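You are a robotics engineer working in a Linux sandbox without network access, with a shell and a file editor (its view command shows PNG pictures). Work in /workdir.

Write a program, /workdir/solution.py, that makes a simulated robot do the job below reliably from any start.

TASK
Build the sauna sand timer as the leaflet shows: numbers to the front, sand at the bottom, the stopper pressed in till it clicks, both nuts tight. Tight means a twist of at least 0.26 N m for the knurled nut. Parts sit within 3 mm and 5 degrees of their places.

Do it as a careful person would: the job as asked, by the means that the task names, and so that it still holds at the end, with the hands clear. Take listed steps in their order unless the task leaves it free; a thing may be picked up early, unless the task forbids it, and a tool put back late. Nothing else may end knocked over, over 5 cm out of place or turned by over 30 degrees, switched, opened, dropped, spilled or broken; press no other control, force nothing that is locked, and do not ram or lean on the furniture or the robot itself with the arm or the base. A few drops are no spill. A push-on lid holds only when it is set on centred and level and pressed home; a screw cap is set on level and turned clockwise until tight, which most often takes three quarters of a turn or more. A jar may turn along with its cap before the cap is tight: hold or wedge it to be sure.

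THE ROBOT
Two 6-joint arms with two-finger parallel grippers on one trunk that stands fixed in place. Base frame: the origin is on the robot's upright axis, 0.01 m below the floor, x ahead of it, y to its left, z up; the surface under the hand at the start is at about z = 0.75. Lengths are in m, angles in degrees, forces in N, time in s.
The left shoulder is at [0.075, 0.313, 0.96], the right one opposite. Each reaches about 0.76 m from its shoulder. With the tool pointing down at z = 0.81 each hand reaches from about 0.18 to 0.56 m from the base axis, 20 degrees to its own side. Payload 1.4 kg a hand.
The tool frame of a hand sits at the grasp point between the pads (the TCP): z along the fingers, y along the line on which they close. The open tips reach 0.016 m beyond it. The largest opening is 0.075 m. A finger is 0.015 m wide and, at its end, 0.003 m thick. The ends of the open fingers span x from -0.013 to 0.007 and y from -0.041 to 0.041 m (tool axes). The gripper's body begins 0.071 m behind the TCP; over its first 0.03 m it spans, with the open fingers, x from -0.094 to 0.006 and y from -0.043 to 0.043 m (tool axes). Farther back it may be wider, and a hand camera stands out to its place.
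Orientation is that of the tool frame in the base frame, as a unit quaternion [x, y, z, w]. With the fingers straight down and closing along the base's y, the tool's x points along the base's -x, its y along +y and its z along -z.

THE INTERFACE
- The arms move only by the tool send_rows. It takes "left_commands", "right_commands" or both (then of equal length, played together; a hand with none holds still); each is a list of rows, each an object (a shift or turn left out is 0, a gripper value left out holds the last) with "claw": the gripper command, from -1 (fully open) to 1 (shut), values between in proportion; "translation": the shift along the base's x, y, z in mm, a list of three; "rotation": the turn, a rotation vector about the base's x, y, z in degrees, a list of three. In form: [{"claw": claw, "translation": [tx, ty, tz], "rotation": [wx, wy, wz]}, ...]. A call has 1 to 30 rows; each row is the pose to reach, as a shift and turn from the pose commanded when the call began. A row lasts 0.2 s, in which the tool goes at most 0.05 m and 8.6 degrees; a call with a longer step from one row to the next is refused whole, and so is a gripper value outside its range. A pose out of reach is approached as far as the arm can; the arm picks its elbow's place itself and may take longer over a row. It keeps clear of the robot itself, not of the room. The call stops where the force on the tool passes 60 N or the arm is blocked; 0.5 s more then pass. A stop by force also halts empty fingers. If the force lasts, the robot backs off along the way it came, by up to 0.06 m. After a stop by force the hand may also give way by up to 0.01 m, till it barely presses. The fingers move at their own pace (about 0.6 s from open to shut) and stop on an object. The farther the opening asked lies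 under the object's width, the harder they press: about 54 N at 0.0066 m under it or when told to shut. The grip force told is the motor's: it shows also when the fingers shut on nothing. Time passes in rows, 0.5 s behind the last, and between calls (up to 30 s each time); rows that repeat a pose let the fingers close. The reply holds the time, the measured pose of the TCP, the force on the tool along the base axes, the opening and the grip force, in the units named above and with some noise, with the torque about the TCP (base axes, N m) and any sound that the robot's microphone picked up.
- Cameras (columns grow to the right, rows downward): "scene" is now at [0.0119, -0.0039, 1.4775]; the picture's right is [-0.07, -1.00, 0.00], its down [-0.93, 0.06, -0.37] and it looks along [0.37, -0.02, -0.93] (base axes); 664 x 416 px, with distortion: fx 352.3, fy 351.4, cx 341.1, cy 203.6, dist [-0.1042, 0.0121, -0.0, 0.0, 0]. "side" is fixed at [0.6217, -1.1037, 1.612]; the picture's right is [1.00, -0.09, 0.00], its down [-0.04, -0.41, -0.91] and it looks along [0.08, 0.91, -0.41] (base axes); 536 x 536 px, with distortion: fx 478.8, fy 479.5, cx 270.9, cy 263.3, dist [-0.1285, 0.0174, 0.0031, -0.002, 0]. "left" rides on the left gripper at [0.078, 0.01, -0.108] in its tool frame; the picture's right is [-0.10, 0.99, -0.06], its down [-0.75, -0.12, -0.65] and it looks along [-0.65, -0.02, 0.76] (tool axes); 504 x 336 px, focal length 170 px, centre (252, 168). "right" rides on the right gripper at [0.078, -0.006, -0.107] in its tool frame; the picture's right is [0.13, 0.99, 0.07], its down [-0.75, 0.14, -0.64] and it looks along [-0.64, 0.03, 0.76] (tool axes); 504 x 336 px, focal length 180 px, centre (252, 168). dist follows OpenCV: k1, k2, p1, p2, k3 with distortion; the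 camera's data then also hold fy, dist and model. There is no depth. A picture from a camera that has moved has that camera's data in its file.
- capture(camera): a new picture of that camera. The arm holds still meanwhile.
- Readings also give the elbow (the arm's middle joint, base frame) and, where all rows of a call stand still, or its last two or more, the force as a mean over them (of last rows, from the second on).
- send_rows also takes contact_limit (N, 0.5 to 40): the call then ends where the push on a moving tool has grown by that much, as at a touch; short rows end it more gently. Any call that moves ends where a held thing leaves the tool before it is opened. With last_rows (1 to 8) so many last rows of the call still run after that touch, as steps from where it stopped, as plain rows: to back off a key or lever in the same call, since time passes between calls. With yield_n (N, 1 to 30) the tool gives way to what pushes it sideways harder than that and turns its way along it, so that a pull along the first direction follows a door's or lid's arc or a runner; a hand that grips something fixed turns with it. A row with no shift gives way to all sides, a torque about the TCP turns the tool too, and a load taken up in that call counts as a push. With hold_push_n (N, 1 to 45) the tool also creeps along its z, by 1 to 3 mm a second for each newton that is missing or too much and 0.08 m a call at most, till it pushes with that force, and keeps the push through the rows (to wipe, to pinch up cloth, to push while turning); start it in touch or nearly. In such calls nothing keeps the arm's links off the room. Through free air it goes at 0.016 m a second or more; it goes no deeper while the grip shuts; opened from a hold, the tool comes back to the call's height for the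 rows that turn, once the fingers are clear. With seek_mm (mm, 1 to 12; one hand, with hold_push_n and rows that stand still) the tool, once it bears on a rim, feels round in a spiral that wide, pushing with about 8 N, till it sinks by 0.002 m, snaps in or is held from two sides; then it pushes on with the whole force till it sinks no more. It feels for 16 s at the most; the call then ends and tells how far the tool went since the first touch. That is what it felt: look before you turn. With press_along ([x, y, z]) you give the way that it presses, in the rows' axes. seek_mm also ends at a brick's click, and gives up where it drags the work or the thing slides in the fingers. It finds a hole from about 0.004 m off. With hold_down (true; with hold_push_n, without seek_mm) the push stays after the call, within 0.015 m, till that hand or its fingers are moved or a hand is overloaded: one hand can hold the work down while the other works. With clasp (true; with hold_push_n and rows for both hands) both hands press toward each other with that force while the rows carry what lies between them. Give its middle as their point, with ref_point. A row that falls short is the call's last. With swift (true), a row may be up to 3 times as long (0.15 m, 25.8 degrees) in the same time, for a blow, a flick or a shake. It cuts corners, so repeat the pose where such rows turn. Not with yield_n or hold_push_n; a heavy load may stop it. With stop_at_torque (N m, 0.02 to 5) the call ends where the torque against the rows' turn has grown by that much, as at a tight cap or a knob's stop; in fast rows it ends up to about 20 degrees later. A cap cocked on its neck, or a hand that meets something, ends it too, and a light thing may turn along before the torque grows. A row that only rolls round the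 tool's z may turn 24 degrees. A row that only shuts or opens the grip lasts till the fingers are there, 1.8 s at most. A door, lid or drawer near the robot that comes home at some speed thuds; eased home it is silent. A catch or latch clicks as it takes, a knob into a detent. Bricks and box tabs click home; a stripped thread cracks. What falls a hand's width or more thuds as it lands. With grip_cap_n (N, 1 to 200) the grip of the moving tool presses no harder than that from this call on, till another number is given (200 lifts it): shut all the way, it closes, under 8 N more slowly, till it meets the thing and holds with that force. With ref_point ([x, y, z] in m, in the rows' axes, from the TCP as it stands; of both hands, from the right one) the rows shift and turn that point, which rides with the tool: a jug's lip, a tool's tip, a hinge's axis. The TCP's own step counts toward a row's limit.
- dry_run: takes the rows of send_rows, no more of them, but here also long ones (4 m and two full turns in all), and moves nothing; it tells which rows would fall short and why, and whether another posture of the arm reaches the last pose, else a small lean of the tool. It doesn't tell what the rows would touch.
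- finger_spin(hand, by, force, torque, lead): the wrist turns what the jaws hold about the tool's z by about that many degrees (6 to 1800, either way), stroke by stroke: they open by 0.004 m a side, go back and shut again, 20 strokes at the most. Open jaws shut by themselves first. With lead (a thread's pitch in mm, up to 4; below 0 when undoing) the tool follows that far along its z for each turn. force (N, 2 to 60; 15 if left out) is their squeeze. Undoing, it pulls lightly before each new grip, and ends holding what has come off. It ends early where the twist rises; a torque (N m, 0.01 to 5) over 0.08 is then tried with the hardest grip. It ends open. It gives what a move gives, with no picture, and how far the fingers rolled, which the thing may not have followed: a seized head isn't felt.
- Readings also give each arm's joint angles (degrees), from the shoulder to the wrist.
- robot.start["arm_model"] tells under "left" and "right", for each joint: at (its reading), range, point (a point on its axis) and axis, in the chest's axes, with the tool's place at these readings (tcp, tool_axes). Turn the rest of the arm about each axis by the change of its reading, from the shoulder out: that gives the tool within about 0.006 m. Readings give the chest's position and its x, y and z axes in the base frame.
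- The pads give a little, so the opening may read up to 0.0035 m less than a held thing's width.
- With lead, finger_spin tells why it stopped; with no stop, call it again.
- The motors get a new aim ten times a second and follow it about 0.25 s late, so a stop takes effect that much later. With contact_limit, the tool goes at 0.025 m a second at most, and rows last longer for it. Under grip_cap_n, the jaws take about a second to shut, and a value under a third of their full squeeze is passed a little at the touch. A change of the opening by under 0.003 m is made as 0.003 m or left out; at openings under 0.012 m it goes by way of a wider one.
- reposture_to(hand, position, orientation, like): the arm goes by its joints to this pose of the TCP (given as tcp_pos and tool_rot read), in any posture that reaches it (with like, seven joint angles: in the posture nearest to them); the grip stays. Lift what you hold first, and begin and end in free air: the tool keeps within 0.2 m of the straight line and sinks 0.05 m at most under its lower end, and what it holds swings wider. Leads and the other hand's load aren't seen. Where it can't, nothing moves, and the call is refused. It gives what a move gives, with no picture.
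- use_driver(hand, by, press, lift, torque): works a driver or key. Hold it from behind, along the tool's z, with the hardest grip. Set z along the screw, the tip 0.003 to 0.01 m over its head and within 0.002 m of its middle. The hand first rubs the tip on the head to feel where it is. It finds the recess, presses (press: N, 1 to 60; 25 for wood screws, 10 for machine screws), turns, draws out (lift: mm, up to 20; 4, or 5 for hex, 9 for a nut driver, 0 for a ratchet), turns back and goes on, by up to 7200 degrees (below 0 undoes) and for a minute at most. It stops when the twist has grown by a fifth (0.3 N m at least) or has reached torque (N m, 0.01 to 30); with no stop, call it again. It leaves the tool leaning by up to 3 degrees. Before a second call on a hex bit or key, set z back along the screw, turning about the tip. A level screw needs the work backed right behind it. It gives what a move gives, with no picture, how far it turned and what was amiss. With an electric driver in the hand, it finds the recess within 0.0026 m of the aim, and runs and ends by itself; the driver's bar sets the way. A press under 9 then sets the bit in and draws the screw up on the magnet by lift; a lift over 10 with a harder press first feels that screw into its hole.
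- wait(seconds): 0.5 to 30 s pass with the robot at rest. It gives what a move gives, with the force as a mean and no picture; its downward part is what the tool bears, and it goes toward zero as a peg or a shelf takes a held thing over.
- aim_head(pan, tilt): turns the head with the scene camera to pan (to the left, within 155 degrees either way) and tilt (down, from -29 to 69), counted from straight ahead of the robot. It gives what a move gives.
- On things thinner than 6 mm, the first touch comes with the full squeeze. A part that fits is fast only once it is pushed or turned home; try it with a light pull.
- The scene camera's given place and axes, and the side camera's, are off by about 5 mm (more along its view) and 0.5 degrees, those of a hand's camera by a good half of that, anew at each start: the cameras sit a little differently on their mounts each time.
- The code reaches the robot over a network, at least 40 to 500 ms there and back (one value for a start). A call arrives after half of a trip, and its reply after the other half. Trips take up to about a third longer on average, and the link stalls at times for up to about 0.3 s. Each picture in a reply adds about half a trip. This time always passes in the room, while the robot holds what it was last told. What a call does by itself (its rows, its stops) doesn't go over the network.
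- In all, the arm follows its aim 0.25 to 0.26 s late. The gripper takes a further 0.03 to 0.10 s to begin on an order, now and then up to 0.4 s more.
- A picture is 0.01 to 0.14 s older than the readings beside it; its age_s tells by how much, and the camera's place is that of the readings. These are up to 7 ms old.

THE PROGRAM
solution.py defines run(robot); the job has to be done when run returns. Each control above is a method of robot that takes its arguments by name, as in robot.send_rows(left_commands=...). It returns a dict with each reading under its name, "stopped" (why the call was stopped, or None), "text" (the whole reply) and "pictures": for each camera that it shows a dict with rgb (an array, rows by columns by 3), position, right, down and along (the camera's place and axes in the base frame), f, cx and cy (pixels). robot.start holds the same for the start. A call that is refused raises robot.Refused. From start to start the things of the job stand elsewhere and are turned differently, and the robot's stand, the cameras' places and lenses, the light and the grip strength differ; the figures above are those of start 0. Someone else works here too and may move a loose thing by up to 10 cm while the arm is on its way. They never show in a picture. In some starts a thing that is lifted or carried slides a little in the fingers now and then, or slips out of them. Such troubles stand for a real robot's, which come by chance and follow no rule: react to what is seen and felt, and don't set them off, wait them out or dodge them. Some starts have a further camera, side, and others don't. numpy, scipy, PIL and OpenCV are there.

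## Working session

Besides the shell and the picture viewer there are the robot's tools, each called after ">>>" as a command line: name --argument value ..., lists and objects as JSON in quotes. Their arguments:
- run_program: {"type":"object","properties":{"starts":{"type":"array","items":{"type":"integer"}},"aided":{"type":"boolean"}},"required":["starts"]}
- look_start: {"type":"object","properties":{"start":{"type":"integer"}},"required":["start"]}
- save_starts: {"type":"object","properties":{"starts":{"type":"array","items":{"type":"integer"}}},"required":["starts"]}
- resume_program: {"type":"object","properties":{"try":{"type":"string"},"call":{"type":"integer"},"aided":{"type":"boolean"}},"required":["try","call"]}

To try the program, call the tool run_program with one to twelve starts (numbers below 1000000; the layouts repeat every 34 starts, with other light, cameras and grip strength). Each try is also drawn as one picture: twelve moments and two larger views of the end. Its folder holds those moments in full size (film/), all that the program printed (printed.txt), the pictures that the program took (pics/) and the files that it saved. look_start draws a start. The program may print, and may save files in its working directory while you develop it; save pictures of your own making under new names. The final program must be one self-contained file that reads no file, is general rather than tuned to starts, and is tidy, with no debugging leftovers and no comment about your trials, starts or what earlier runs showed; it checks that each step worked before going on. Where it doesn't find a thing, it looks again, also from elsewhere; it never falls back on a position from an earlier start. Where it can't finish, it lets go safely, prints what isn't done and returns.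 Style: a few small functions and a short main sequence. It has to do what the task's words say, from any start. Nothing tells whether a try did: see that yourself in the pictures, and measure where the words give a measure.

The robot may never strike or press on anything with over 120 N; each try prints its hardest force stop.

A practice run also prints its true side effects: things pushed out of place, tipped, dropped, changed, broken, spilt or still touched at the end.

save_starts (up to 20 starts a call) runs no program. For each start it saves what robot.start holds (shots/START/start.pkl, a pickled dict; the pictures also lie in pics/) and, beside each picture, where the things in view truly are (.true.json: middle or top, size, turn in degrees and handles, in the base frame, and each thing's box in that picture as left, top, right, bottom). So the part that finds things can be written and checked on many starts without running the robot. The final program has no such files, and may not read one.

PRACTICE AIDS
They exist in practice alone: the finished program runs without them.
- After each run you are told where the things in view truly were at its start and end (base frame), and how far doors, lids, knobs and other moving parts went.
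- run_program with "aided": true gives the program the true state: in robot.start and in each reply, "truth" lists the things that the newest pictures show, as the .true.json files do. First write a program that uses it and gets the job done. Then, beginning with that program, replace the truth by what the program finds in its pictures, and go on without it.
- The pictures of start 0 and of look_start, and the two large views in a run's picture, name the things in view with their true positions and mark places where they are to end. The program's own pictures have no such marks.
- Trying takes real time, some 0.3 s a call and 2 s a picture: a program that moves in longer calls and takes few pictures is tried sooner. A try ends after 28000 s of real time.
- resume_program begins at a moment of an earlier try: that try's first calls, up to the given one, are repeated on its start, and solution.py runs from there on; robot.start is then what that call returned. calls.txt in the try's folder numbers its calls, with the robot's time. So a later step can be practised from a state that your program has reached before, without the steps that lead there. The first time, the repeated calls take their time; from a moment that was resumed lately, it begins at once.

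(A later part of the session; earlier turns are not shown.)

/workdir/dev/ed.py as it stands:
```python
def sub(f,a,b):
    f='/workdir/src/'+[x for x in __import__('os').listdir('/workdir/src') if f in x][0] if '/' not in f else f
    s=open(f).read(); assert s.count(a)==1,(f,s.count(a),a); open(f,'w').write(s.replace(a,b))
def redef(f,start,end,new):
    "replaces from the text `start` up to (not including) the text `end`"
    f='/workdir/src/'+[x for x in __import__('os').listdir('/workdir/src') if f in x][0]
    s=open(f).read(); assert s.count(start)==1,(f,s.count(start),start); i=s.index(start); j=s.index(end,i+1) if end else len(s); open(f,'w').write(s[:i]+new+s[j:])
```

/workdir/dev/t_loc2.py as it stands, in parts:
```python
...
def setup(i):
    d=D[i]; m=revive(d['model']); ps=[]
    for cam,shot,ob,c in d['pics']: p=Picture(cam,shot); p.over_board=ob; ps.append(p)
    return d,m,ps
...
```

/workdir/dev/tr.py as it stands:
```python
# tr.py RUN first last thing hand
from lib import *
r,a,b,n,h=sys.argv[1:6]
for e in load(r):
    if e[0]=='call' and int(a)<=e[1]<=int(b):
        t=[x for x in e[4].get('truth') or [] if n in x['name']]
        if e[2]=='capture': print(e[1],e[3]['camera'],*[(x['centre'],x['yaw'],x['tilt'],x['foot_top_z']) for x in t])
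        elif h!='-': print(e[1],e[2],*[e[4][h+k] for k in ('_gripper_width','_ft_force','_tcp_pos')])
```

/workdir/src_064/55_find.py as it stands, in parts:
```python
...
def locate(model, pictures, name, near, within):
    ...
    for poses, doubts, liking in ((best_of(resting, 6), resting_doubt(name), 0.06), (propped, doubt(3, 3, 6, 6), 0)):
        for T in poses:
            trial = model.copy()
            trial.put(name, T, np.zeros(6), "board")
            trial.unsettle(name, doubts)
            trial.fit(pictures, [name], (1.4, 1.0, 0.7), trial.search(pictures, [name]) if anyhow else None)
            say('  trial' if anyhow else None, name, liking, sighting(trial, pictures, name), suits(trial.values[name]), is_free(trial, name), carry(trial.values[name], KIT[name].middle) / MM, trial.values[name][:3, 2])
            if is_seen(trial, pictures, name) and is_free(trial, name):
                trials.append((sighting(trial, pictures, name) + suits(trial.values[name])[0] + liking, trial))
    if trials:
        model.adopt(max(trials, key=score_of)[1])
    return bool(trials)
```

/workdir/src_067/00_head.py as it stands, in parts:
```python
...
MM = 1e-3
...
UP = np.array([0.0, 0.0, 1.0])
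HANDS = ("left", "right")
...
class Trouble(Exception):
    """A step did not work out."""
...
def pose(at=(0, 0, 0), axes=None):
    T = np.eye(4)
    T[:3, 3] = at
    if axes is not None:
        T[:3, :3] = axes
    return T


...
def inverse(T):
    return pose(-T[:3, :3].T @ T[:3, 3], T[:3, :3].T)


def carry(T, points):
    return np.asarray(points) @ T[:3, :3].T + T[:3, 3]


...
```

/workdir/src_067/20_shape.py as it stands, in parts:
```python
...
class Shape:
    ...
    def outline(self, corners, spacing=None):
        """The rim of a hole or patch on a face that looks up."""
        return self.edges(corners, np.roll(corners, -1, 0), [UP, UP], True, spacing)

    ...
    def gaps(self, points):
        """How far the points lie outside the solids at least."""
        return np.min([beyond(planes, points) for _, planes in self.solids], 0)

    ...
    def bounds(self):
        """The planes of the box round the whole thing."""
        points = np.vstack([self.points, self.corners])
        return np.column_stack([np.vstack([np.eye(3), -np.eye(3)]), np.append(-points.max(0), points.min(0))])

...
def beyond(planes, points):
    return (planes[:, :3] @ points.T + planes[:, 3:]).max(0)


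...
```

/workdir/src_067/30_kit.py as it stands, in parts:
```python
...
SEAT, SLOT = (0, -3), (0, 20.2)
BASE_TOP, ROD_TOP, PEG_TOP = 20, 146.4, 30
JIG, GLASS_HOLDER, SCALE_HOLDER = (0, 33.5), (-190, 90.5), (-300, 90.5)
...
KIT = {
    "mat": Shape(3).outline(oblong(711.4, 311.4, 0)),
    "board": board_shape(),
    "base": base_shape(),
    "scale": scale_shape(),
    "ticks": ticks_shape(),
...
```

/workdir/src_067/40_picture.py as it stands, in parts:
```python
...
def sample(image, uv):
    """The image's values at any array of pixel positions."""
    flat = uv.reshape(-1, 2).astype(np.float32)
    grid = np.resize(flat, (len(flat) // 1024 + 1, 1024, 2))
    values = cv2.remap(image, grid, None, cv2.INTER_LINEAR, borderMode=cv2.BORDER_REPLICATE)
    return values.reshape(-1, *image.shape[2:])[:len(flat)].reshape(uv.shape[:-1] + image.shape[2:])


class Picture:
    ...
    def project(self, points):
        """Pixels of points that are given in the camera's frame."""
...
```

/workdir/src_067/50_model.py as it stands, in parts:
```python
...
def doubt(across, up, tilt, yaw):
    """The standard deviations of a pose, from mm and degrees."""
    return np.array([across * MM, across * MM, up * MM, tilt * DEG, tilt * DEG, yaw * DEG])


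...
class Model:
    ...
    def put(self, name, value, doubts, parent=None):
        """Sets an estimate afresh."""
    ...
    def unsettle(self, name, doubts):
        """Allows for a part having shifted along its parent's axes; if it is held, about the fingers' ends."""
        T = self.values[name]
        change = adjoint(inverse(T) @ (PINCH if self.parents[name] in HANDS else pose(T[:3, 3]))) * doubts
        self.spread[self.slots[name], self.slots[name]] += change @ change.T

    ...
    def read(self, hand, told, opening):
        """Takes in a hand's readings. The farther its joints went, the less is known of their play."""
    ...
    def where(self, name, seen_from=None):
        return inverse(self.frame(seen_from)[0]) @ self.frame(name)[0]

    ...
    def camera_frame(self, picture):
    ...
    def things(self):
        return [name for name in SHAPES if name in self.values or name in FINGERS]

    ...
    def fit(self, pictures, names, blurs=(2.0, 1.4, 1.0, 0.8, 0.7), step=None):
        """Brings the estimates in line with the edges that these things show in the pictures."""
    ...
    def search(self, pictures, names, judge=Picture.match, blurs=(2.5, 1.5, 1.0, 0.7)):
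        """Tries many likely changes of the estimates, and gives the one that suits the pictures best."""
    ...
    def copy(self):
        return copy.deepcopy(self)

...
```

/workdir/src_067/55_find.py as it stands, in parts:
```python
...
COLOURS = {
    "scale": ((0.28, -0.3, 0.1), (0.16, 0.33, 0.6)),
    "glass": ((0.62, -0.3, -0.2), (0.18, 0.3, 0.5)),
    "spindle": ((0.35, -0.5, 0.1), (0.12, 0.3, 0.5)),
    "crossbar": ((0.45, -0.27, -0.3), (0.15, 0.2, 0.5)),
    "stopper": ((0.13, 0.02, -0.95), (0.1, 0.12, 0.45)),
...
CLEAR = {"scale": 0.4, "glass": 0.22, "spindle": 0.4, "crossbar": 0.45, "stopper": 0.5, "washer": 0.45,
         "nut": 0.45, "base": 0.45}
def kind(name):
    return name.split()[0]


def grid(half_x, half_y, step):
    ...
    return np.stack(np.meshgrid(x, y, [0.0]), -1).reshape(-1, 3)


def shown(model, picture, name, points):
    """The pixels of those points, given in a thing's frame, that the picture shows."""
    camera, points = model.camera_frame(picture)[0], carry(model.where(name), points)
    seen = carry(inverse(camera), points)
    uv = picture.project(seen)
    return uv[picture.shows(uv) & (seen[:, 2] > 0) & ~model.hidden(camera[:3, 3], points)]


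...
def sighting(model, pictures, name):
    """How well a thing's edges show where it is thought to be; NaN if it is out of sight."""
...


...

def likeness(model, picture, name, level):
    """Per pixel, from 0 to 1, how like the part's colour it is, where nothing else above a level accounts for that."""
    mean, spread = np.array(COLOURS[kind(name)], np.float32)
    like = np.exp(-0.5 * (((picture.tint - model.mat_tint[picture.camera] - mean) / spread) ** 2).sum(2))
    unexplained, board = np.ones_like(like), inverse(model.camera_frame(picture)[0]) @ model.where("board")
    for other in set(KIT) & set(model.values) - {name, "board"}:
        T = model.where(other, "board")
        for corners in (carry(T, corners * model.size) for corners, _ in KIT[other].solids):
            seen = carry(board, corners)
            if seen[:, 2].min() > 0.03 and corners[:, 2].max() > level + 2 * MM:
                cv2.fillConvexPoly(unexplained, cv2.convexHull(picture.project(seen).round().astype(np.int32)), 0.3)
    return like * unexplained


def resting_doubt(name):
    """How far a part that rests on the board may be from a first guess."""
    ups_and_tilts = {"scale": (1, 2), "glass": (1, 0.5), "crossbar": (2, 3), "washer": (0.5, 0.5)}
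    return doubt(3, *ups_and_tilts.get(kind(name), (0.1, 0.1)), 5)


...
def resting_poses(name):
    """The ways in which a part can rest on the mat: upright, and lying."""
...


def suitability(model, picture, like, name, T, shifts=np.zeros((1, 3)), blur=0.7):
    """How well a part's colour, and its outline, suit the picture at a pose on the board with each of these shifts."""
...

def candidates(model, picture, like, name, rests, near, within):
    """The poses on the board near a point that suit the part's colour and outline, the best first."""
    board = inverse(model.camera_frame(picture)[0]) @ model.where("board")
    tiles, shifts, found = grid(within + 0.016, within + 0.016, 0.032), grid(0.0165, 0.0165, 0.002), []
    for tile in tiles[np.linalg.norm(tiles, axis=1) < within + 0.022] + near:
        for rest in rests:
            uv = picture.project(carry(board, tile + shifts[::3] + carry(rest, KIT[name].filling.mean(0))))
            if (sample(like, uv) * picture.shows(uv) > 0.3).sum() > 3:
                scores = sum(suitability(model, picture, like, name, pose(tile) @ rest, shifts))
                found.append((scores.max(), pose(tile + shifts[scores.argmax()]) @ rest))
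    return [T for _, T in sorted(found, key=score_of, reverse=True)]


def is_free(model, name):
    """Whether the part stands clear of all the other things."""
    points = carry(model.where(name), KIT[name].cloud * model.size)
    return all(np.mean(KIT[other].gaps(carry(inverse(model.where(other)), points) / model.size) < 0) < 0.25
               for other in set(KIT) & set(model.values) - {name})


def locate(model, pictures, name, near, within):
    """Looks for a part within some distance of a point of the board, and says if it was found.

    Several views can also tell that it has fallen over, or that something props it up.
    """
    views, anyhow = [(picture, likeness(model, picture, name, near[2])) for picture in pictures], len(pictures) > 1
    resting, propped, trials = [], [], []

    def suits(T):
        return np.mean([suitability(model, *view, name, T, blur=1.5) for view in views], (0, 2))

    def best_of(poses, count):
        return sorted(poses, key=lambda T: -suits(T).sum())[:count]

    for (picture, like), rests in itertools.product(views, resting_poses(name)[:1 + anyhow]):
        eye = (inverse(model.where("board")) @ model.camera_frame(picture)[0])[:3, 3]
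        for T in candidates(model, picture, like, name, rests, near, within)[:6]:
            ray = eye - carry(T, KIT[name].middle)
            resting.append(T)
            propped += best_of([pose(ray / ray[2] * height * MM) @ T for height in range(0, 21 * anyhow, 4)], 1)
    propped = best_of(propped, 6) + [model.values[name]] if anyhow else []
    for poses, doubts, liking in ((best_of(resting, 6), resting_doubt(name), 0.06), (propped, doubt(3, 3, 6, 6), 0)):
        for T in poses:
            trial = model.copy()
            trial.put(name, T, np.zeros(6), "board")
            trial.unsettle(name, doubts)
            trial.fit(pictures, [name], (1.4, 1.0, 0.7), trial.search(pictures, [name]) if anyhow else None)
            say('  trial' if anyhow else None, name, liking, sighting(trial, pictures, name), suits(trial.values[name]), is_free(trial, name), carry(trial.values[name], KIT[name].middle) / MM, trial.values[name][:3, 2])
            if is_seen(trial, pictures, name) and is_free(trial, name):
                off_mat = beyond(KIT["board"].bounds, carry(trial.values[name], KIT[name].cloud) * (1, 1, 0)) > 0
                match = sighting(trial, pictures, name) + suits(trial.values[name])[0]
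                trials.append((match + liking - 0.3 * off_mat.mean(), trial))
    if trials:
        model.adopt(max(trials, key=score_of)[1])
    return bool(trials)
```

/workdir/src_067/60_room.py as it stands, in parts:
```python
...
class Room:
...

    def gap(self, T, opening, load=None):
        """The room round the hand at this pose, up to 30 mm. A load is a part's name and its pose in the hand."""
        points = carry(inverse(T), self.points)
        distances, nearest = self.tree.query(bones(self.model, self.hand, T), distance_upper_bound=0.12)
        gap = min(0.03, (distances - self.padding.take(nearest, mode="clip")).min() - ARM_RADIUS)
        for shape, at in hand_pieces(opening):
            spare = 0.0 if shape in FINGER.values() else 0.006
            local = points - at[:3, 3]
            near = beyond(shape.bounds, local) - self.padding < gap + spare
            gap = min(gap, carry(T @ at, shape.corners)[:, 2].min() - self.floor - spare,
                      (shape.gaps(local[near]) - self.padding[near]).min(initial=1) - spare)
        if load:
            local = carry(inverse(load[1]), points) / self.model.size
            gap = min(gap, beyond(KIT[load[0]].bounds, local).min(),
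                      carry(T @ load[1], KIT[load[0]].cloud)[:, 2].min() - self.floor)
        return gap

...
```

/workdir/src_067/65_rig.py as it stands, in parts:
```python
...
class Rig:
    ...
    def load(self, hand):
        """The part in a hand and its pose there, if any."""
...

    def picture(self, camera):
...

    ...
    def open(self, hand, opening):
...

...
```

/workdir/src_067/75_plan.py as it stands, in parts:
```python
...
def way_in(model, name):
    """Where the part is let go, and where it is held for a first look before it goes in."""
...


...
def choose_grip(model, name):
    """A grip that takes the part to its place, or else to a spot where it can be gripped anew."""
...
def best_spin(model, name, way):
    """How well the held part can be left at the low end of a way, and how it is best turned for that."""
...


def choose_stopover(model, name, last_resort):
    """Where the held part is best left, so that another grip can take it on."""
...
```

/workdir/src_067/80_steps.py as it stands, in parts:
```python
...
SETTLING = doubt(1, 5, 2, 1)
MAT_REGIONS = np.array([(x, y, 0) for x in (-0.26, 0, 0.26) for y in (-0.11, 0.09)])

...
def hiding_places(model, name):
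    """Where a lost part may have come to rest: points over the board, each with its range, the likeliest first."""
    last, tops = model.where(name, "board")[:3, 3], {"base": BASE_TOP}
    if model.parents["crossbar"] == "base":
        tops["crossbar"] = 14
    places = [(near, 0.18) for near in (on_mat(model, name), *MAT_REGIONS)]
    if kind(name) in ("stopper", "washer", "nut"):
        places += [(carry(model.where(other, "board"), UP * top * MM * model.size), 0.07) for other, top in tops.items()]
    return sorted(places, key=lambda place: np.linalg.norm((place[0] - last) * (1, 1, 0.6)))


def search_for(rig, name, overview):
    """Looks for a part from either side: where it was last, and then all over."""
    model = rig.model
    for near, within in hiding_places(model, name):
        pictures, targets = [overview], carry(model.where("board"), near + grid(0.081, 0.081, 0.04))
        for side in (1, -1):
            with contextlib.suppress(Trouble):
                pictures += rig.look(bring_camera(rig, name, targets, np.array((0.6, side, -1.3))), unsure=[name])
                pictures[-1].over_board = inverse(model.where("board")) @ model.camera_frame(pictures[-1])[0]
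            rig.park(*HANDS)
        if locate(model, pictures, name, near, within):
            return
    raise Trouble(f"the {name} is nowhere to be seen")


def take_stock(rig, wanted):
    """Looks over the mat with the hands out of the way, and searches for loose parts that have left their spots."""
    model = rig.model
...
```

```bash
cd /workdir/dev; export OMP_NUM_THREADS=1 OPENBLAS_NUM_THREADS=1; grep -n "floor" ../src/*.py; cat > /tmp/e.py <<'E'
from ed import *
sub('kit','BASE_TOP, ROD_TOP, PEG_TOP = 20, 146.4, 30','BASE_TOP, ROD_TOP, PEG_TOP, BOARD_THICKNESS = 20, 146.4, 30, 12')
sub('find','''def shown(model''','''def off_board(model, points):
    """How far points, given in the board's frame, lie beyond its rim."""
    return beyond(KIT["board"].bounds[[0, 1, 3, 4]], np.atleast_2d(points) / model.size)


def shown(model''')
redef('find','def likeness','def resting_doubt','''def closeness(tints, tint, spread):
    return np.exp(-0.5 * (((tints - tint) / np.float32(spread)) ** 2).sum(-1))


def likeness(model, picture, name, level):
    """Per pixel, from 0 to 1, how like the part's colour it is, where neither the table nor a thing above a level is."""
    like = closeness(picture.tint - model.mat_tint[picture.camera], *np.float32(COLOURS[kind(name)]))
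    unexplained, board = np.ones_like(like), inverse(model.camera_frame(picture)[0]) @ model.where("board")
    ground = grid(0.5, 0.22, 0.01)
    mat, table = (shown(model, picture, "board", ground[side * off_board(model, ground) > 0]) for side in (-1, 1))
    if min(len(mat), len(table)) > 100:
        unexplained -= 0.85 * closeness(picture.tint, np.median(sample(picture.tint, table), 0), (0.1, 0.15, 0.3))
        cv2.fillConvexPoly(unexplained, cv2.convexHull(mat.round().astype(np.int32)), 1.0)
    for other in set(KIT) & set(model.values) - {name, "board"}:
        T = model.where(other, "board")
        for corners in (carry(T, corners * model.size) for corners, _ in KIT[other].solids):
            seen = carry(board, corners)
            if seen[:, 2].min() > 0.03 and corners[:, 2].max() > level + 2 * MM:
                cv2.fillConvexPoly(unexplained, cv2.convexHull(picture.project(seen).round().astype(np.int32)), 0.3)
    return like * unexplained


''')
sub('find','''        for rest in rests:
            uv = picture''','''        tile = tile - UP * BOARD_THICKNESS * MM * model.size * (off_board(model, tile) > 0)
        for rest in rests:
            uv = picture''')
sub('find','''                off_mat = beyond(KIT["board"].bounds, carry(trial.values[name], KIT[name].cloud) * (1, 1, 0)) > 0
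                match = sighting(trial, pictures, name) + suits(trial.values[name])[0]
                trials.append((match + liking - 0.3 * off_mat.mean(), trial))''','''                trials.append((sighting(trial, pictures, name) + suits(trial.values[name])[0] + liking, trial))''')
sub('steps','''    """Looks for a part from either side: where it was last, and then all over."""
    model = rig.model''','''    """Looks for a part from either side, where it was last and then all over, till it shows clearly."""
    model, finds = rig.model, []''')
sub('steps','''        if locate(model, pictures, name, near, within):
            return
    raise Trouble(f"the {name} is nowhere to be seen")''','''        if locate(model, pictures, name, near, within):
            finds.append((sighting(model, pictures, name), model.values[name]))
            if finds[-1][0] > CLEAR[kind(name)] + 0.17:
                return
    if not finds:
        raise Trouble(f"the {name} is nowhere to be seen")
    model.put(name, max(finds, key=score_of)[1], doubt(2, 2, 2, 2), "board")''')
sub('steps','MAT_REGIONS = np.array([(x, y, 0) for x in (-0.26, 0, 0.26) for y in (-0.11, 0.09)])','REGIONS = np.array([(x, y, 0) for x in (-0.52, -0.26, 0, 0.26, 0.52) for y in (-0.11, 0.09)])')
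sub('steps','*MAT_REGIONS','*REGIONS')
E
PYTHONPATH=. python /tmp/e.py; time python t_loc2.py 0 1 7 8 17 18 19 21 25 40 47 48 57 63 77 78 79 83 84 85
```

```text
../src/60_room.py:61:        self.model, self.hand, self.floor = model, hand, model.where("board")[2, 3] - 1 * MM
../src/60_room.py:84:            gap = min(gap, carry(T @ at, shape.corners)[:, 2].min() - self.floor - spare,
../src/60_room.py:89:                      carry(T @ load[1], KIT[load[0]].cloud)[:, 2].min() - self.floor)
../src/60_room.py:122:        for back, height in itertools.product((0, 0.08), self.floor + np.arange(0.05, 0.4, 0.04)):
0 046_48 sca ok 3 t89/90 s0.90 c0.15 11s | 1 046_48 spi ok 2 t90/90 s0.79 c0.32 3s | 7 050_50 sca WRONG 453 t93/90 s0.42 c0.22 11s | 8 050_50 sca none 17s | 17 050_50 nut WRONG 195 t90/0 s0.53 c0.10 3s | 18 050_50 nut WRONG 211 t82/0 s0.51 c0.17 2s | 19 050_50 nut none 2s | 21 050_53 sca ok 4 t90/90 s0.81 c0.22 12s | 25 050_53 spi ok 3 t90/90 s0.85 c0.31 4s | 40 055_114 sca ok 14 t90/90 s0.48 c0.20 14s | 47 055_43 sca ok 16 t89/90 s0.44 c0.29 13s | 48 055_43 sca WRONG 126 t8/90 s0.52 c0.23 13s | 57 060_37 spi ok 12 t90/90 s0.81 c0.21 4s | 63 062_226 spi ok 9 t90/90 s0.75 c0.35 4s | 77 064_235 sca ok 12 t0/0 s0.67 c0.23 11s | 78 064_235 sca WRONG 202 t86/0 s0.49 c0.26 20s | 79 064_235 sca WRONG 205 t89/0 s0.48 c0.27 22s | 83 067_241 spi WRONG 150 t75/90 s0.42 c0.23 4s | 84 067_241 spi WRONG 259 t91/90 s0.40 c0.22 5s | 85 067_241 spi WRONG 263 t91/90 s0.40 c0.23 5s
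real	1m34.083s
user	3m0.775s
sys	0m0.547s
```

```bash
cd /workdir/dev; export OMP_NUM_THREADS=1 OPENBLAS_NUM_THREADS=1; cat > t_x.py <<'E'
from t_loc2 import *
np.set_printoptions(precision=2)
rows=[]
for i in map(int,sys.argv[1:]):
    d,m,ps=setup(i); n=d['name']; t=d['truth'][0]; row=[]
    for p in ps:
        like=likeness(m,p,n,0); c=p.project(carry(inverse(m.camera_frame(p)[0]),np.array(t['centre'])))
        print(i,p.camera,c,sample(p.tint,c[None])-m.mat_tint[p.camera],sample(like,c[None]))
        for im in (p.rgb[...,::-1].astype(np.uint8),np.dstack([(like*255).astype(np.uint8)]*3)):
            row.append(cv2.resize(cv2.getRectSubPix(np.ascontiguousarray(im),(110,90),tuple(c.clip(0,600))),None,fx=2,fy=2))
    rows.append(np.hstack(row))
cv2.imwrite('/workdir/pics/b.png',np.vstack(rows))
E
python t_x.py 83 17 7
```

```text
83 scene [158.92 203.37] [[ 0.28 -0.32  0.18]] [0.47]
83 left [206.29 148.74] [[ 0.31 -0.36  0.11]] [0.47]
83 left [402.16 -15.67] [[ 0.31 -0.38  0.33]] [0.36]
17 scene [511.7  395.71] [[ 0.1   0.11 -0.97]] [0.]
17 right [390.71  51.29] [[ 0.33 -1.74 -0.38]] [0.04]
17 right [197.41  95.43] [[ 0.34 -2.14 -0.53]] [0.]
7 scene [280.14 294.02] [[ 0.13 -0.11  0.75]] [0.3]
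7 right [472.84 155.86] [[ 0.19 -0.1   0.81]] [0.35]
7 left [ -180.56 -4237.33] [[ 0.44 -0.16 -2.31]] [0.]
```

View /workdir/pics/b.png

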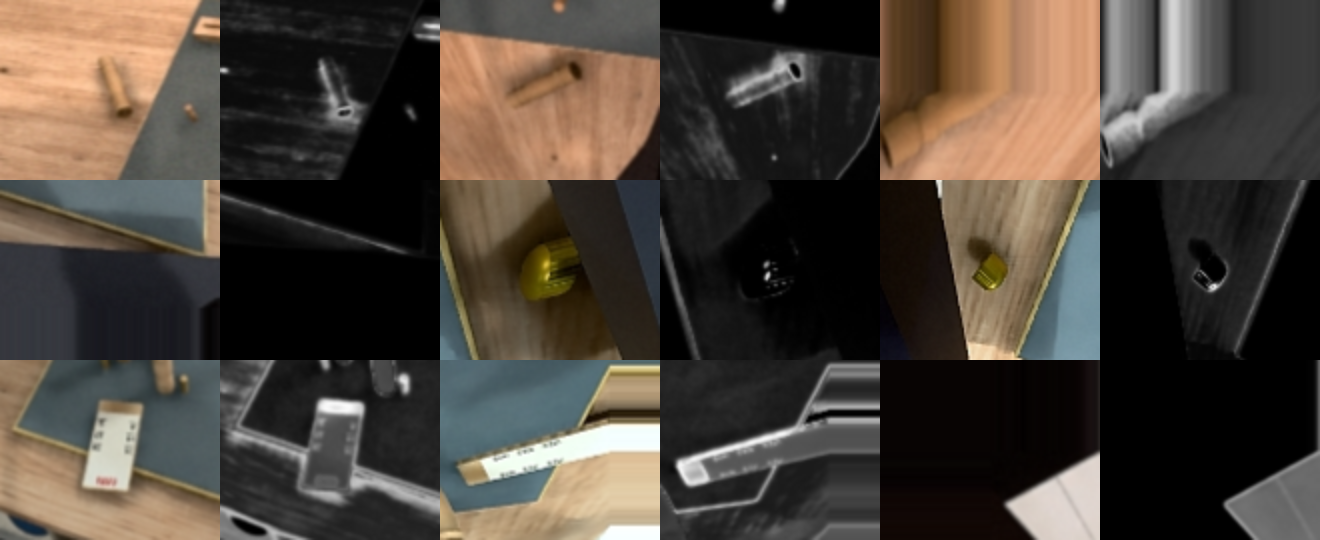

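```bash
cd /workdir/dev; export OMP_NUM_THREADS=1 OPENBLAS_NUM_THREADS=1; V=1 python t_loc2.py 83 | cut -c1-120; cat > t_x.py <<'E'
from t_loc2 import *
np.set_printoptions(precision=2)
lib.say=lambda *a:0
d,m,ps=setup(83); n=d['name']
for p in ps:
    like=likeness(m,p,n,0)
    for T in candidates(m,p,like,n,resting_poses(n)[1],d['near'],d['within'])[:6]: print(p.camera,(carry(T,KIT[n].middle*m.size)/MM).round(),T[:2,2],np.ravel(suitability(m,p,like,n,T)))
best=[]
for rest in resting_poses(n)[1]:
    T=pose(np.array((-391,-20,-1))*MM-carry(rest,KIT[n].middle*m.size))@rest; t=m.copy(); t.put(n,T,np.zeros(6),'board'); t.unsettle(n,resting_doubt(n)); t.fit(ps,[n],(1.4,1.,.7),t.search(ps,[n])); best.append((sighting(t,ps,n),t))
s,t=max(best,key=score_of); print(s,[sighting(t,[p],n) for p in ps],[np.ravel(suitability(m,p,likeness(m,p,n,0),n,t.values[n])) for p in ps],carry(t.values[n],KIT[n].middle*m.size)/MM)
E
python t_x.py
```

```text
  trial spindle 2 0.06 0.39 [0.24, 0.33] False [-294.33, 88.59, 10.52] [-1.0, 0.0, 0.0]
  trial spindle 2 0.06 0.39 [0.24, 0.33] False [-294.33, 88.59, 10.52] [-1.0, 0.0, 0.0]
  trial spindle 2 0.06 0.36 [0.25, 0.31] False [-259.51, 88.5, 10.49] [1.0, 0.01, -0.0]
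  trial spindle 2 0.06 0.36 [0.24, 0.33] False [-266.76, 88.61, 10.47] [-1.0, 0.0, -0.0]
  trial spindle 2 0.06 0.37 [0.24, 0.33] False [-266.87, 88.34, 10.47] [-1.0, 0.0, -0.0]
  trial spindle 2 0.06 0.38 [0.25, 0.3] False [-261.5, 72.86, 10.45] [1.0, 0.01, -0.0]
  trial spindle 2 0 0.41 [0.24, 0.33] False [-294.54, 87.12, 11.36] [-0.99, -0.07, 0.07]
  trial spindle 2 0 0.41 [0.24, 0.33] False [-294.54, 87.12, 11.36] [-0.99, -0.07, 0.07]
  trial spindle 2 0 0.35 [0.23, 0.34] False [-256.35, 95.93, 2.68] [0.96, 0.19, -0.18]
  trial spindle 2 0 0.35 [0.24, 0.32] False [-266.09, 91.45, 7.53] [-1.0, 0.02, -0.02]
  trial spindle 2 0 0.36 [0.24, 0.33] False [-265.64, 88.06, 10.37] [-0.99, 0.1, -0.09]
  trial spindle 2 0 0.42 [0.23, 0.32] True [-265.68, 63.82, 21.34] [0.95, -0.19, 0.26]
  trial spindle 2 0 0.05 [0.03, 0.0] True [-281.18, -56.08, 45.42] [-0.07, -0.19, 0.98]
83 067_241 spi WRONG 150 t75/90 s0.42 c0.23 4s
scene [-278. -152.   -1.] [-1.    0.03] [0.19 0.48]
scene [-166. -154.   -1.] [-1.    0.03] [0.2  0.43]
scene [-198. -154.   -1.] [-1.    0.03] [0.19 0.43]
scene [-162. -154.   -1.] [-1.    0.03] [0.19 0.43]
scene [-230. -152.   -1.] [-1.    0.03] [0.17 0.43]
scene [-262.   90.   11.] [-1.    0.03] [0.24 0.3 ]
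left [-387.  -13.   -1.] [-0.64  0.77] [0.23 0.48]
left [-387.  -13.   -1.] [-0.64  0.77] [0.23 0.48]
left [-286.   76.   11.] [-1.    0.03] [0.3  0.36]
left [-380.  -10.   -1.] [-0.53  0.85] [0.26 0.41]
left [-192.  102.   11.] [0. 1.] [0.13 0.3 ]
left [-290.   88.   11.] [-1.    0.03] [0.27 0.39]
left [-262.   88.   11.] [-1.    0.03] [0.23 0.52]
left [-262.   88.   11.] [1.   0.03] [0.25 0.48]
left [-266.   74.   11.] [1.   0.03] [0.27 0.4 ]
left [-290.   88.   11.] [-1.    0.03] [0.23 0.49]
left [-258.   88.   11.] [-1.    0.03] [0.23 0.48]
left [-264.   72.   11.] [-1.    0.03] [0.24 0.46]
0.5180629180085988 [np.float64(0.4564729522533593), np.float64(0.5349168682364198), np.float64(0.5434614762570547)] [array([0.15, 0.36]), array([0.23, 0.47]), array([0.07, 0.  ])] [-387.64  -13.62   -0.95]
```

```bash
cd /workdir/dev; export OMP_NUM_THREADS=1 OPENBLAS_NUM_THREADS=1; grep -n "is_free" ../src/*.py | cut -c1-110; cat > /tmp/e.py <<'E'
from ed import *
redef('find','def is_free','def locate','')
sub('find','def candidates(','''def is_free(model, name, T):
    """Whether the part, at a pose on the board, is clear of all the other things."""
    points = carry(T, KIT[name].cloud * model.size)
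    return all(np.mean(KIT[other].gaps(carry(inverse(model.where(other, "board")), points) / model.size) < 0) < 0.25
               for other in set(KIT) & set(model.values) - {name})


def candidates(''')
sub('find','''    """The poses on the board near a point that suit the part's colour and outline, the best first."""''','''    """The few free poses on the board near a point that best suit the part's colour and outline."""''')
sub('find','''    return [T for _, T in sorted(found, key=score_of, reverse=True)]''','''    found = [T for _, T in sorted(found, key=score_of, reverse=True)]
    return found[:2] + list(itertools.islice((T for T in found[2:] if is_free(model, name, T)), 4))''')
sub('find','near, within)[:6]:','near, within):')
sub('find','''        return np.mean([suitability(model, *view, name, T, blur=1.5) for view in views], (0, 2))
''','''        return np.mean(sorted((suitability(model, *view, name, T, blur=1.5) for view in views), key=np.sum)[-2:], (0, 2))
''')
sub('find','return sorted(poses, key=lambda T: -suits(T).sum())[:count]','return sorted((T for T in poses if is_free(model, name, T)), key=lambda T: -suits(T).sum())[:count]')
sub('find','suits(trial.values[name]), is_free(trial, name), carry','suits(trial.values[name]), carry')
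sub('find','and is_free(trial, name):','and is_free(trial, name, trial.values[name]):')
sub('find','''    like = closeness(picture.tint - model.mat_tint[picture.camera], *np.float32(COLOURS[kind(name)]))''','''    like = closeness(np.maximum(picture.tint - model.mat_tint[picture.camera], -1.1), *np.float32(COLOURS[kind(name)]))''')
sub('room','''        self.model, self.hand, self.floor = model, hand, model.where("board")[2, 3] - 1 * MM
''','''        self.model, self.hand, self.floor = model, hand, model.where("board")[2, 3] - 1 * MM
        self.to_board = inverse(model.where("board"))
''')
sub('room','''    def gap(self, T, opening, load=None):''','''    def over_ground(self, points):
        """How far points keep from the board, and from the table round it."""
        heights, aside = points[:, 2] - self.floor, off_board(self.model, carry(self.to_board, points))
        return np.where(aside > 0, aside.clip(heights, heights + BOARD_THICKNESS * MM * self.model.size), heights).min()

    def gap(self, T, opening, load=None):''')
sub('room','carry(T @ at, shape.corners)[:, 2].min() - self.floor - spare','self.over_ground(carry(T @ at, shape.corners)) - spare')
sub('room','carry(T @ load[1], KIT[load[0]].cloud)[:, 2].min() - self.floor)','self.over_ground(carry(T @ load[1], KIT[load[0]].cloud)))')
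E
PYTHONPATH=. python /tmp/e.py; time python t_loc2.py > /tmp/loc1.txt; python - <<'E'
a,b=[open(f'/tmp/loc{i}.txt').read().strip().split(' | ') for i in (0,1)]
for x,y in zip(a,b):
    if x.split()[3]!=y.split()[3] or 'WRONG' in y or x.split()[3]=='ok' and abs(float(x.split()[6][1:])-float(y.split()[6][1:]))>.04: print(x,'=>',*y.split()[3:])
E
```

```text
../src/55_find.py:178:def is_free(model, name):
../src/55_find.py:212:            say('  trial' if anyhow else None, name, liking, sighting(trial, pictures, n
../src/55_find.py:213:            if is_seen(trial, pictures, name) and is_free(trial, name):
3 046_49 spi none? 7s => ok 11 t90/90 s0.85 c0.14 3s
5 046_49 spi none 6s => ok 10 t90/90 s0.81 c0.14 4s
7 050_50 sca WRONG 498 t89/90 s0.40 c0.40 15s => WRONG 453 t93/90 s0.42 c0.22 12s
8 050_50 sca WRONG 603 t3/90 s0.40 c0.42 23s => none 19s
17 050_50 nut WRONG 195 t90/0 s0.53 c0.10 3s => ok 4 t90/86 s0.51 c0.11 3s
18 050_50 nut WRONG 211 t82/0 s0.51 c0.17 3s => WRONG 210 t80/0 s0.49 c0.17 3s
24 050_53 gla ok 3 t108/108 s0.52 c0.29 14s => WRONG 61 t90/108 s0.28 c0.22 7s
34 051_37 cro WRONG 18 t0/0 s0.86 c0.19 5s => WRONG 18 t0/0 s0.86 c0.19 4s
35 051_37 cro WRONG 18 t0/0 s0.87 c0.19 5s => WRONG 18 t0/0 s0.87 c0.19 4s
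36 051_37 cro WRONG 18 t0/0 s0.87 c0.19 5s => WRONG 18 t0/0 s0.87 c0.19 4s
40 055_114 sca WRONG 161 t1/90 s0.45 c0.27 20s => ok 14 t90/90 s0.48 c0.20 14s
43 055_37 sca WRONG 18 t7/7 s0.78 c0.26 21s => WRONG 18 t7/7 s0.78 c0.26 17s
47 055_43 sca WRONG 187 t93/90 s0.47 c0.23 20s => ok 16 t89/90 s0.44 c0.29 13s
48 055_43 sca WRONG 119 t3/90 s0.51 c0.22 20s => WRONG 126 t8/90 s0.52 c0.23 14s
49 055_43 sca WRONG 64 t94/90 s0.40 c0.28 19s => WRONG 134 t24/90 s0.57 c0.27 13s
64 062_226 spi WRONG 16 t0/0 s0.61 c0.31 10s => WRONG 16 t0/0 s0.61 c0.29 5s
78 064_235 sca WRONG 121 t90/0 s0.40 c0.34 26s => WRONG 203 t88/0 s0.48 c0.26 20s
79 064_235 sca WRONG 189 t93/0 s0.46 c0.26 26s => WRONG 205 t89/0 s0.48 c0.27 24s
82 067_240 sca ok 5 t8/7 s0.74 c0.18 16s => ok 6 t6/7 s0.81 c0.18 14s
83 067_241 spi WRONG 150 t75/90 s0.42 c0.23 10s => ok 7 t90/90 s0.53 c0.15 5s
84 067_241 spi none? 12s => ok 7 t90/90 s0.52 c0.13 5s
85 067_241 spi WRONG 253 t101/90 s0.40 c0.33 11s => ok 9 t90/90 s0.50 c0.12 6s
real	5m16.335s
user	10m23.629s
sys	0m1.743s
```

```bash
cd /workdir/dev; export OMP_NUM_THREADS=1 OPENBLAS_NUM_THREADS=1; cat > /tmp/e.py <<'E'
from ed import *
sub('find','found[:2] + list(itertools.islice((T for T in found[2:] if is_free(model, name, T)), 4))','found[:6] + list(itertools.islice((T for T in found[6:] if is_free(model, name, T)), 3))')
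sub('find','"""The few free poses on the board near a point that best suit the part\'s colour and outline."""','"""The poses on the board near a point that best suit the part\'s colour and outline, and the next free ones."""')
E
PYTHONPATH=. python /tmp/e.py; python t_loc2.py 24 83 3 17 41 61; cat > t_x.py <<'E'
from t_loc2 import *
np.set_printoptions(precision=2)
lib.say=lambda *a:0
d,m,ps=setup(83); n=d['name']; locate(m,ps,n,d['near'],d['within'])
for h in HANDS: m.mishaps[h]=[]
for leg in range(4):
    t=time.time(); g=choose_grip(m,n); print(g.hand,round(g.score,2),g.firm,(m.where(n)@g.pose)[:3,2:].T,round(time.time()-t))
    m.put(n,inverse(g.pose),np.zeros(6),g.hand); m.opening[g.hand]=g.width
    if g.firm and best_spin(m,n,way_in(m,n))[0]>.05: break
    at=inverse(m.where('board'))@choose_stopover(m,n,np.eye(4)); m.put(n,at,np.zeros(6),'board'); print(at[:3,2:].T)
E
python t_x.py; cat t_find.py | head -30
```

```text
24 050_53 gla WRONG 61 t90/108 s0.28 c0.22 8s | 83 067_241 spi ok 7 t90/90 s0.53 c0.15 6s | 3 046_49 spi ok 11 t90/90 s0.85 c0.14 3s | 17 050_50 nut ok 4 t90/86 s0.51 c0.11 4s | 41 055_114 sca ok 14 t89/90 s0.57 c0.15 16s | 61 062_206 cro ok 6 t11/12 s0.82 c0.33 5s
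left 0.29 False [[ 0.28  0.2  -0.94]
 [ 0.51  0.48  0.77]] 14
[[ 0.87 -0.5   0.  ]
 [-0.04 -0.06  0.01]]
left 0.88 True [[ 0.31  0.46 -0.83]
 [ 0.39  0.08  0.78]] 1
from lib import *
import copy
res={}
for i in range(0,36):
    o=start(i); m=Model(); TT,k=layout(i)
    for h in HANDS: m.read(h,tpose(o,h),.075)
    p=Picture('scene',o['pictures']['scene'])
    m.put('board',pose((.47,.04,.752))@turn(2,-np.pi/2),doubt(70,8,0,9)*[1.5,1,1,1,1,1])
    for bl in((14,8,4,2),(6,4,2,1.5)): m.shift(m.values,m.search(p,['mat'],p.mat_edge,bl))
    m.put('board',m.values['board'],doubt(8,8,0,1))
    for bl in((4,3,2,1.5),): m.shift(m.values,m.search(p,['mat'],p.mat_edge,bl))
    m.put('base',pose((0,.0335*m.size,0)),doubt(1,0,0,.4),'board')
    m.fit(p,['board','base'],step=m.search(p,['board','base'])); note_mat_tint(m,p)
    for n in('scale','glass','spindle 1','crossbar','stopper','washer 1','nut 1'):
        t0=time.time(); z={'crossbar':8,'washer 1':8}.get(n,0)*MM
        C=candidates(m,p,n,[lifted(r,z) for r in resting_poses(n,False)]); t1=time.time()-t0
        tr=[(inverse(TT['board'])@T)[:2,3]*m.size/k for t,T in TT.items() if kind(t)==kind(n)]
        best=[(0,0,-1)]*len(tr); false=(0,0,-1); seen=[]
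        for c,T in C:
            if any(np.linalg.norm(T[:2,3]-s)<.012 for s in seen): continue
            seen.append(T[:2,3])
            if len(seen)>8: break
            m2=copy.deepcopy(m); m2.put(n,T,doubt(2,0,0,4),'board'); m2.fit(p,[n],(1.4,1,.7)); s=sighting(m2,p,[n]) or 0
            d=[np.linalg.norm(m2.values[n][:2,3]-t) for t in tr]; r=(round(float(s+.5*c),2),round(float(s),2),len(seen))
            if min(d)<.008: best[np.argmin(d)]=max(best[np.argmin(d)],r)
            elif min(d)>.03: false=max(false,r+(tuple((T[:2,3]*1000).round().tolist()),))
        res.setdefault(n,[]).append((i,min(best),false,t1))
for n,L in res.items():
    print(n,'time',np.mean([x[3] for x in L]).round(2),'true',np.percentile([x[1][:2] for x in L if x[1][0]],[0,10,50],0).T.tolist(),'false',np.percentile([x[2][:2] for x in L],[50,90,100],0).T.tolist())
    print('   bad',[(x[0],x[1][0],x[2][0],x[2][-1]) for x in L if x[1][0]<x[2][0]+.05])
```

```bash
cd /workdir/runs; grep -n "mount washer 2" 067_start242/log.txt | head -2; awk '/> mount washer 2/{f=1} f' 067_start242/log.txt | grep -v "  trial" | head -34 | cut -c1-130; echo; grep -n "lean\|TRUE\|prod\|STRAY\|^\[[0-9]*\] !" 067_start235/log.txt | grep -B7 -A2 "can't be seen" | cut -c1-150 | head -30
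```

```text
450:[463] > mount washer 2 21.1 min
461:[476] ! mount washer 2 the washer 2 is no longer there
[463] > mount washer 2 21.1 min
[469] > take washer 2
[469] grip washer 2 right 0.73 0.73 22.05 42.0
[473] > confirm washer 2
[473] sight washer 2 0.73 0.74 20.79 21.05
[473] < confirm washer 2 True
[474]    settle (-3.1 -1.1 -2.3) 0.0 0.7 (0.1 0.0 -0.3 -0.2 0.1 0.0)
[476] > confirm washer 2
[476] sight washer 2 0.39 0.39 7.35 5.37
[476] < confirm washer 2 False
[476] ! take washer 2 the washer 2 is no longer there
[476] ! mount washer 2 the washer 2 is no longer there
[476] > back_off
[478] > mount washer 2 21.5 min
[481] > search_for washer 2
[491] > locate washer 2
[491] < locate washer 2 True
[491] > take washer 2
[491] grip washer 2 right 0.72 0.72 22.05 42.0
[496] > confirm washer 2
[496] sight washer 2 0.45 0.38 12.01 12.09
[496] < confirm washer 2 True
[497]    settle (-1.1 -0.2 -0.5) 0.0 0.8 (0.2 0.1 -0.4 0.4 0.4 -0.0)
[499] > confirm washer 2
[499] sight washer 2 0.36 0.36 8.25 8.06
[499] < confirm washer 2 False
[499] ! take washer 2 the washer 2 is no longer there
[499] ! mount washer 2 the washer 2 is no longer there
[499] > back_off
[501] > mount washer 2 22.2 min
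[505] > search_for washer 2
[515] > locate washer 2
[515] < locate washer 2 True
[515] > take washer 2

797:[948] prod 0.62 right (-0.9 0.2 -0.3) (31.3 8.1 55.8)
798:[954]  prod 15.0 (-0.6 18.3 -3.4) (1.5 -0.5 -0.3)
799:[955]  prod 9.0 (0.2 6.2 -10.9) (2.8 -1.3 -1.5)
800:[956]  prod 6.0 (0.0 6.5 -1.3) (0.2 -0.3 -2.1)
801:[957]  prod 4.0 (0.2 5.4 1.3) (1.4 0.1 -1.2)
802:[959] leans 7.7:11 1.5:11 1.4:12 1.3:11 0.9:9 -3.3:1 -4.8:4
803:[959] lean 2.06 0.31
804:[959] ! prod_scale the scale can't be seen in its slot
805:[959] ! straighten scale the scale can't be seen in its slot
810:[964] leans 5.2:49 5.3:61 5.3:61 0.1:25 -1.4:23 -6.2:18 -7.1:18
811:[964] lean 4.03 0.73
--
820:[978]  prod 3.0 (-0.0 3.2 -0.5) (0.7 0.3 -1.0)
821:[980] leans 8.3:12 5.3:17 -0.3:7 -0.5:8 -1.2:7 -1.3:4 -4.9:10
822:[980] lean 4.93 0.47
823:[981]  prod 2.0 (0.2 1.1 -1.0) (0.7 0.0 -1.4)
824:[983] TRUE scale [0.554, -0.115, 0.801] 4
825:[983] leans 8.6:7 3.2:18 3.0:18 -1.5:13 -1.3:15 -1.3:15 -4.7:20
826:[983] lean -4.79 0.25
827:[983] ! prod_scale the scale can't be seen in its slot
828:[983] ! straighten scale the scale can't be seen in its slot
833:[988] TRUE scale [0.548, -0.112, 0.802] 4
834:[988] leans 4.8:2 1.3:11 1.8:13 0.7:19 -4.3:47 -4.3:46 -4.3:47
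```

```bash
cd /workdir/dev; export OMP_NUM_THREADS=1 OPENBLAS_NUM_THREADS=1; cat show.py; python show.py 067_start242 "473,476,496,499," 0 "washer 2" 5 both; python tr.py 067_start242 468 500 washer - | cut -c1-150
```

```text
# show.py RUN first last [thing[:z_mm] zoom] [raw]  -> pics/b.png
from lib import *
a=[x for x in sys.argv[1:] if x not in('raw','both')]; L=load(a[0]); ims=[];lab=[]
for c,pic,s,tr in views(L):
    if (str(c) in a[1].split(",") if "," in a[1] else int(a[1])<=c<=int(a[2])):
        m=model_of(s); p=pic()
        for names in ([['mat'],m.things()] if 'both' in sys.argv else [['mat']] if 'raw' in sys.argv else [m.things()]):
            if len(a)>3:
                n,*z=a[3].split(':'); at=np.array([float(x) for x in (['0','0']+z)[-3:]])*MM if z else KIT[n].middle
                ims.append(draw(m,p,names,float(a[4]),(carry(m.where(n),at*m.size),(360,360))))
            else: ims.append(cv2.resize(draw(m,p,names,1.4),(705,470)))
            lab.append(f'{c} {p.camera}')
mont(ims,4 if len(a)>3 else 2,'/workdir/pics/b.png',lab)
469 scene ([0.546, -0.02, 0.878], 151.0, 1, [0.876, 0.88]) ([0.536, -0.256, 0.761], 94.0, 0, [0.759, 0.764])
473 right ([0.546, -0.02, 0.878], 151.0, 1, [0.876, 0.88]) ([0.536, -0.256, 0.761], 94.0, 0, [0.759, 0.764])
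476 right ([0.546, -0.02, 0.878], 151.0, 1, [0.876, 0.88]) ([0.536, -0.256, 0.761], 94.0, 0, [0.759, 0.764])
481 scene ([0.546, -0.02, 0.878], 151.0, 1, [0.876, 0.88]) ([0.536, -0.256, 0.761], 94.0, 0, [0.759, 0.764])
485 right ([0.546, -0.02, 0.878], 151.0, 1, [0.876, 0.88]) ([0.536, -0.256, 0.761], 94.0, 0, [0.759, 0.764])
490 right ([0.546, -0.02, 0.878], 151.0, 1, [0.876, 0.88]) ([0.536, -0.256, 0.761], 94.0, 0, [0.759, 0.764])
496 right ([0.546, -0.02, 0.878], 151.0, 1, [0.876, 0.88]) ([0.536, -0.256, 0.761], 94.0, 0, [0.759, 0.764])
499 right ([0.546, -0.02, 0.878], 151.0, 1, [0.876, 0.88]) ([0.536, -0.256, 0.761], 94.0, 0, [0.759, 0.764])
```

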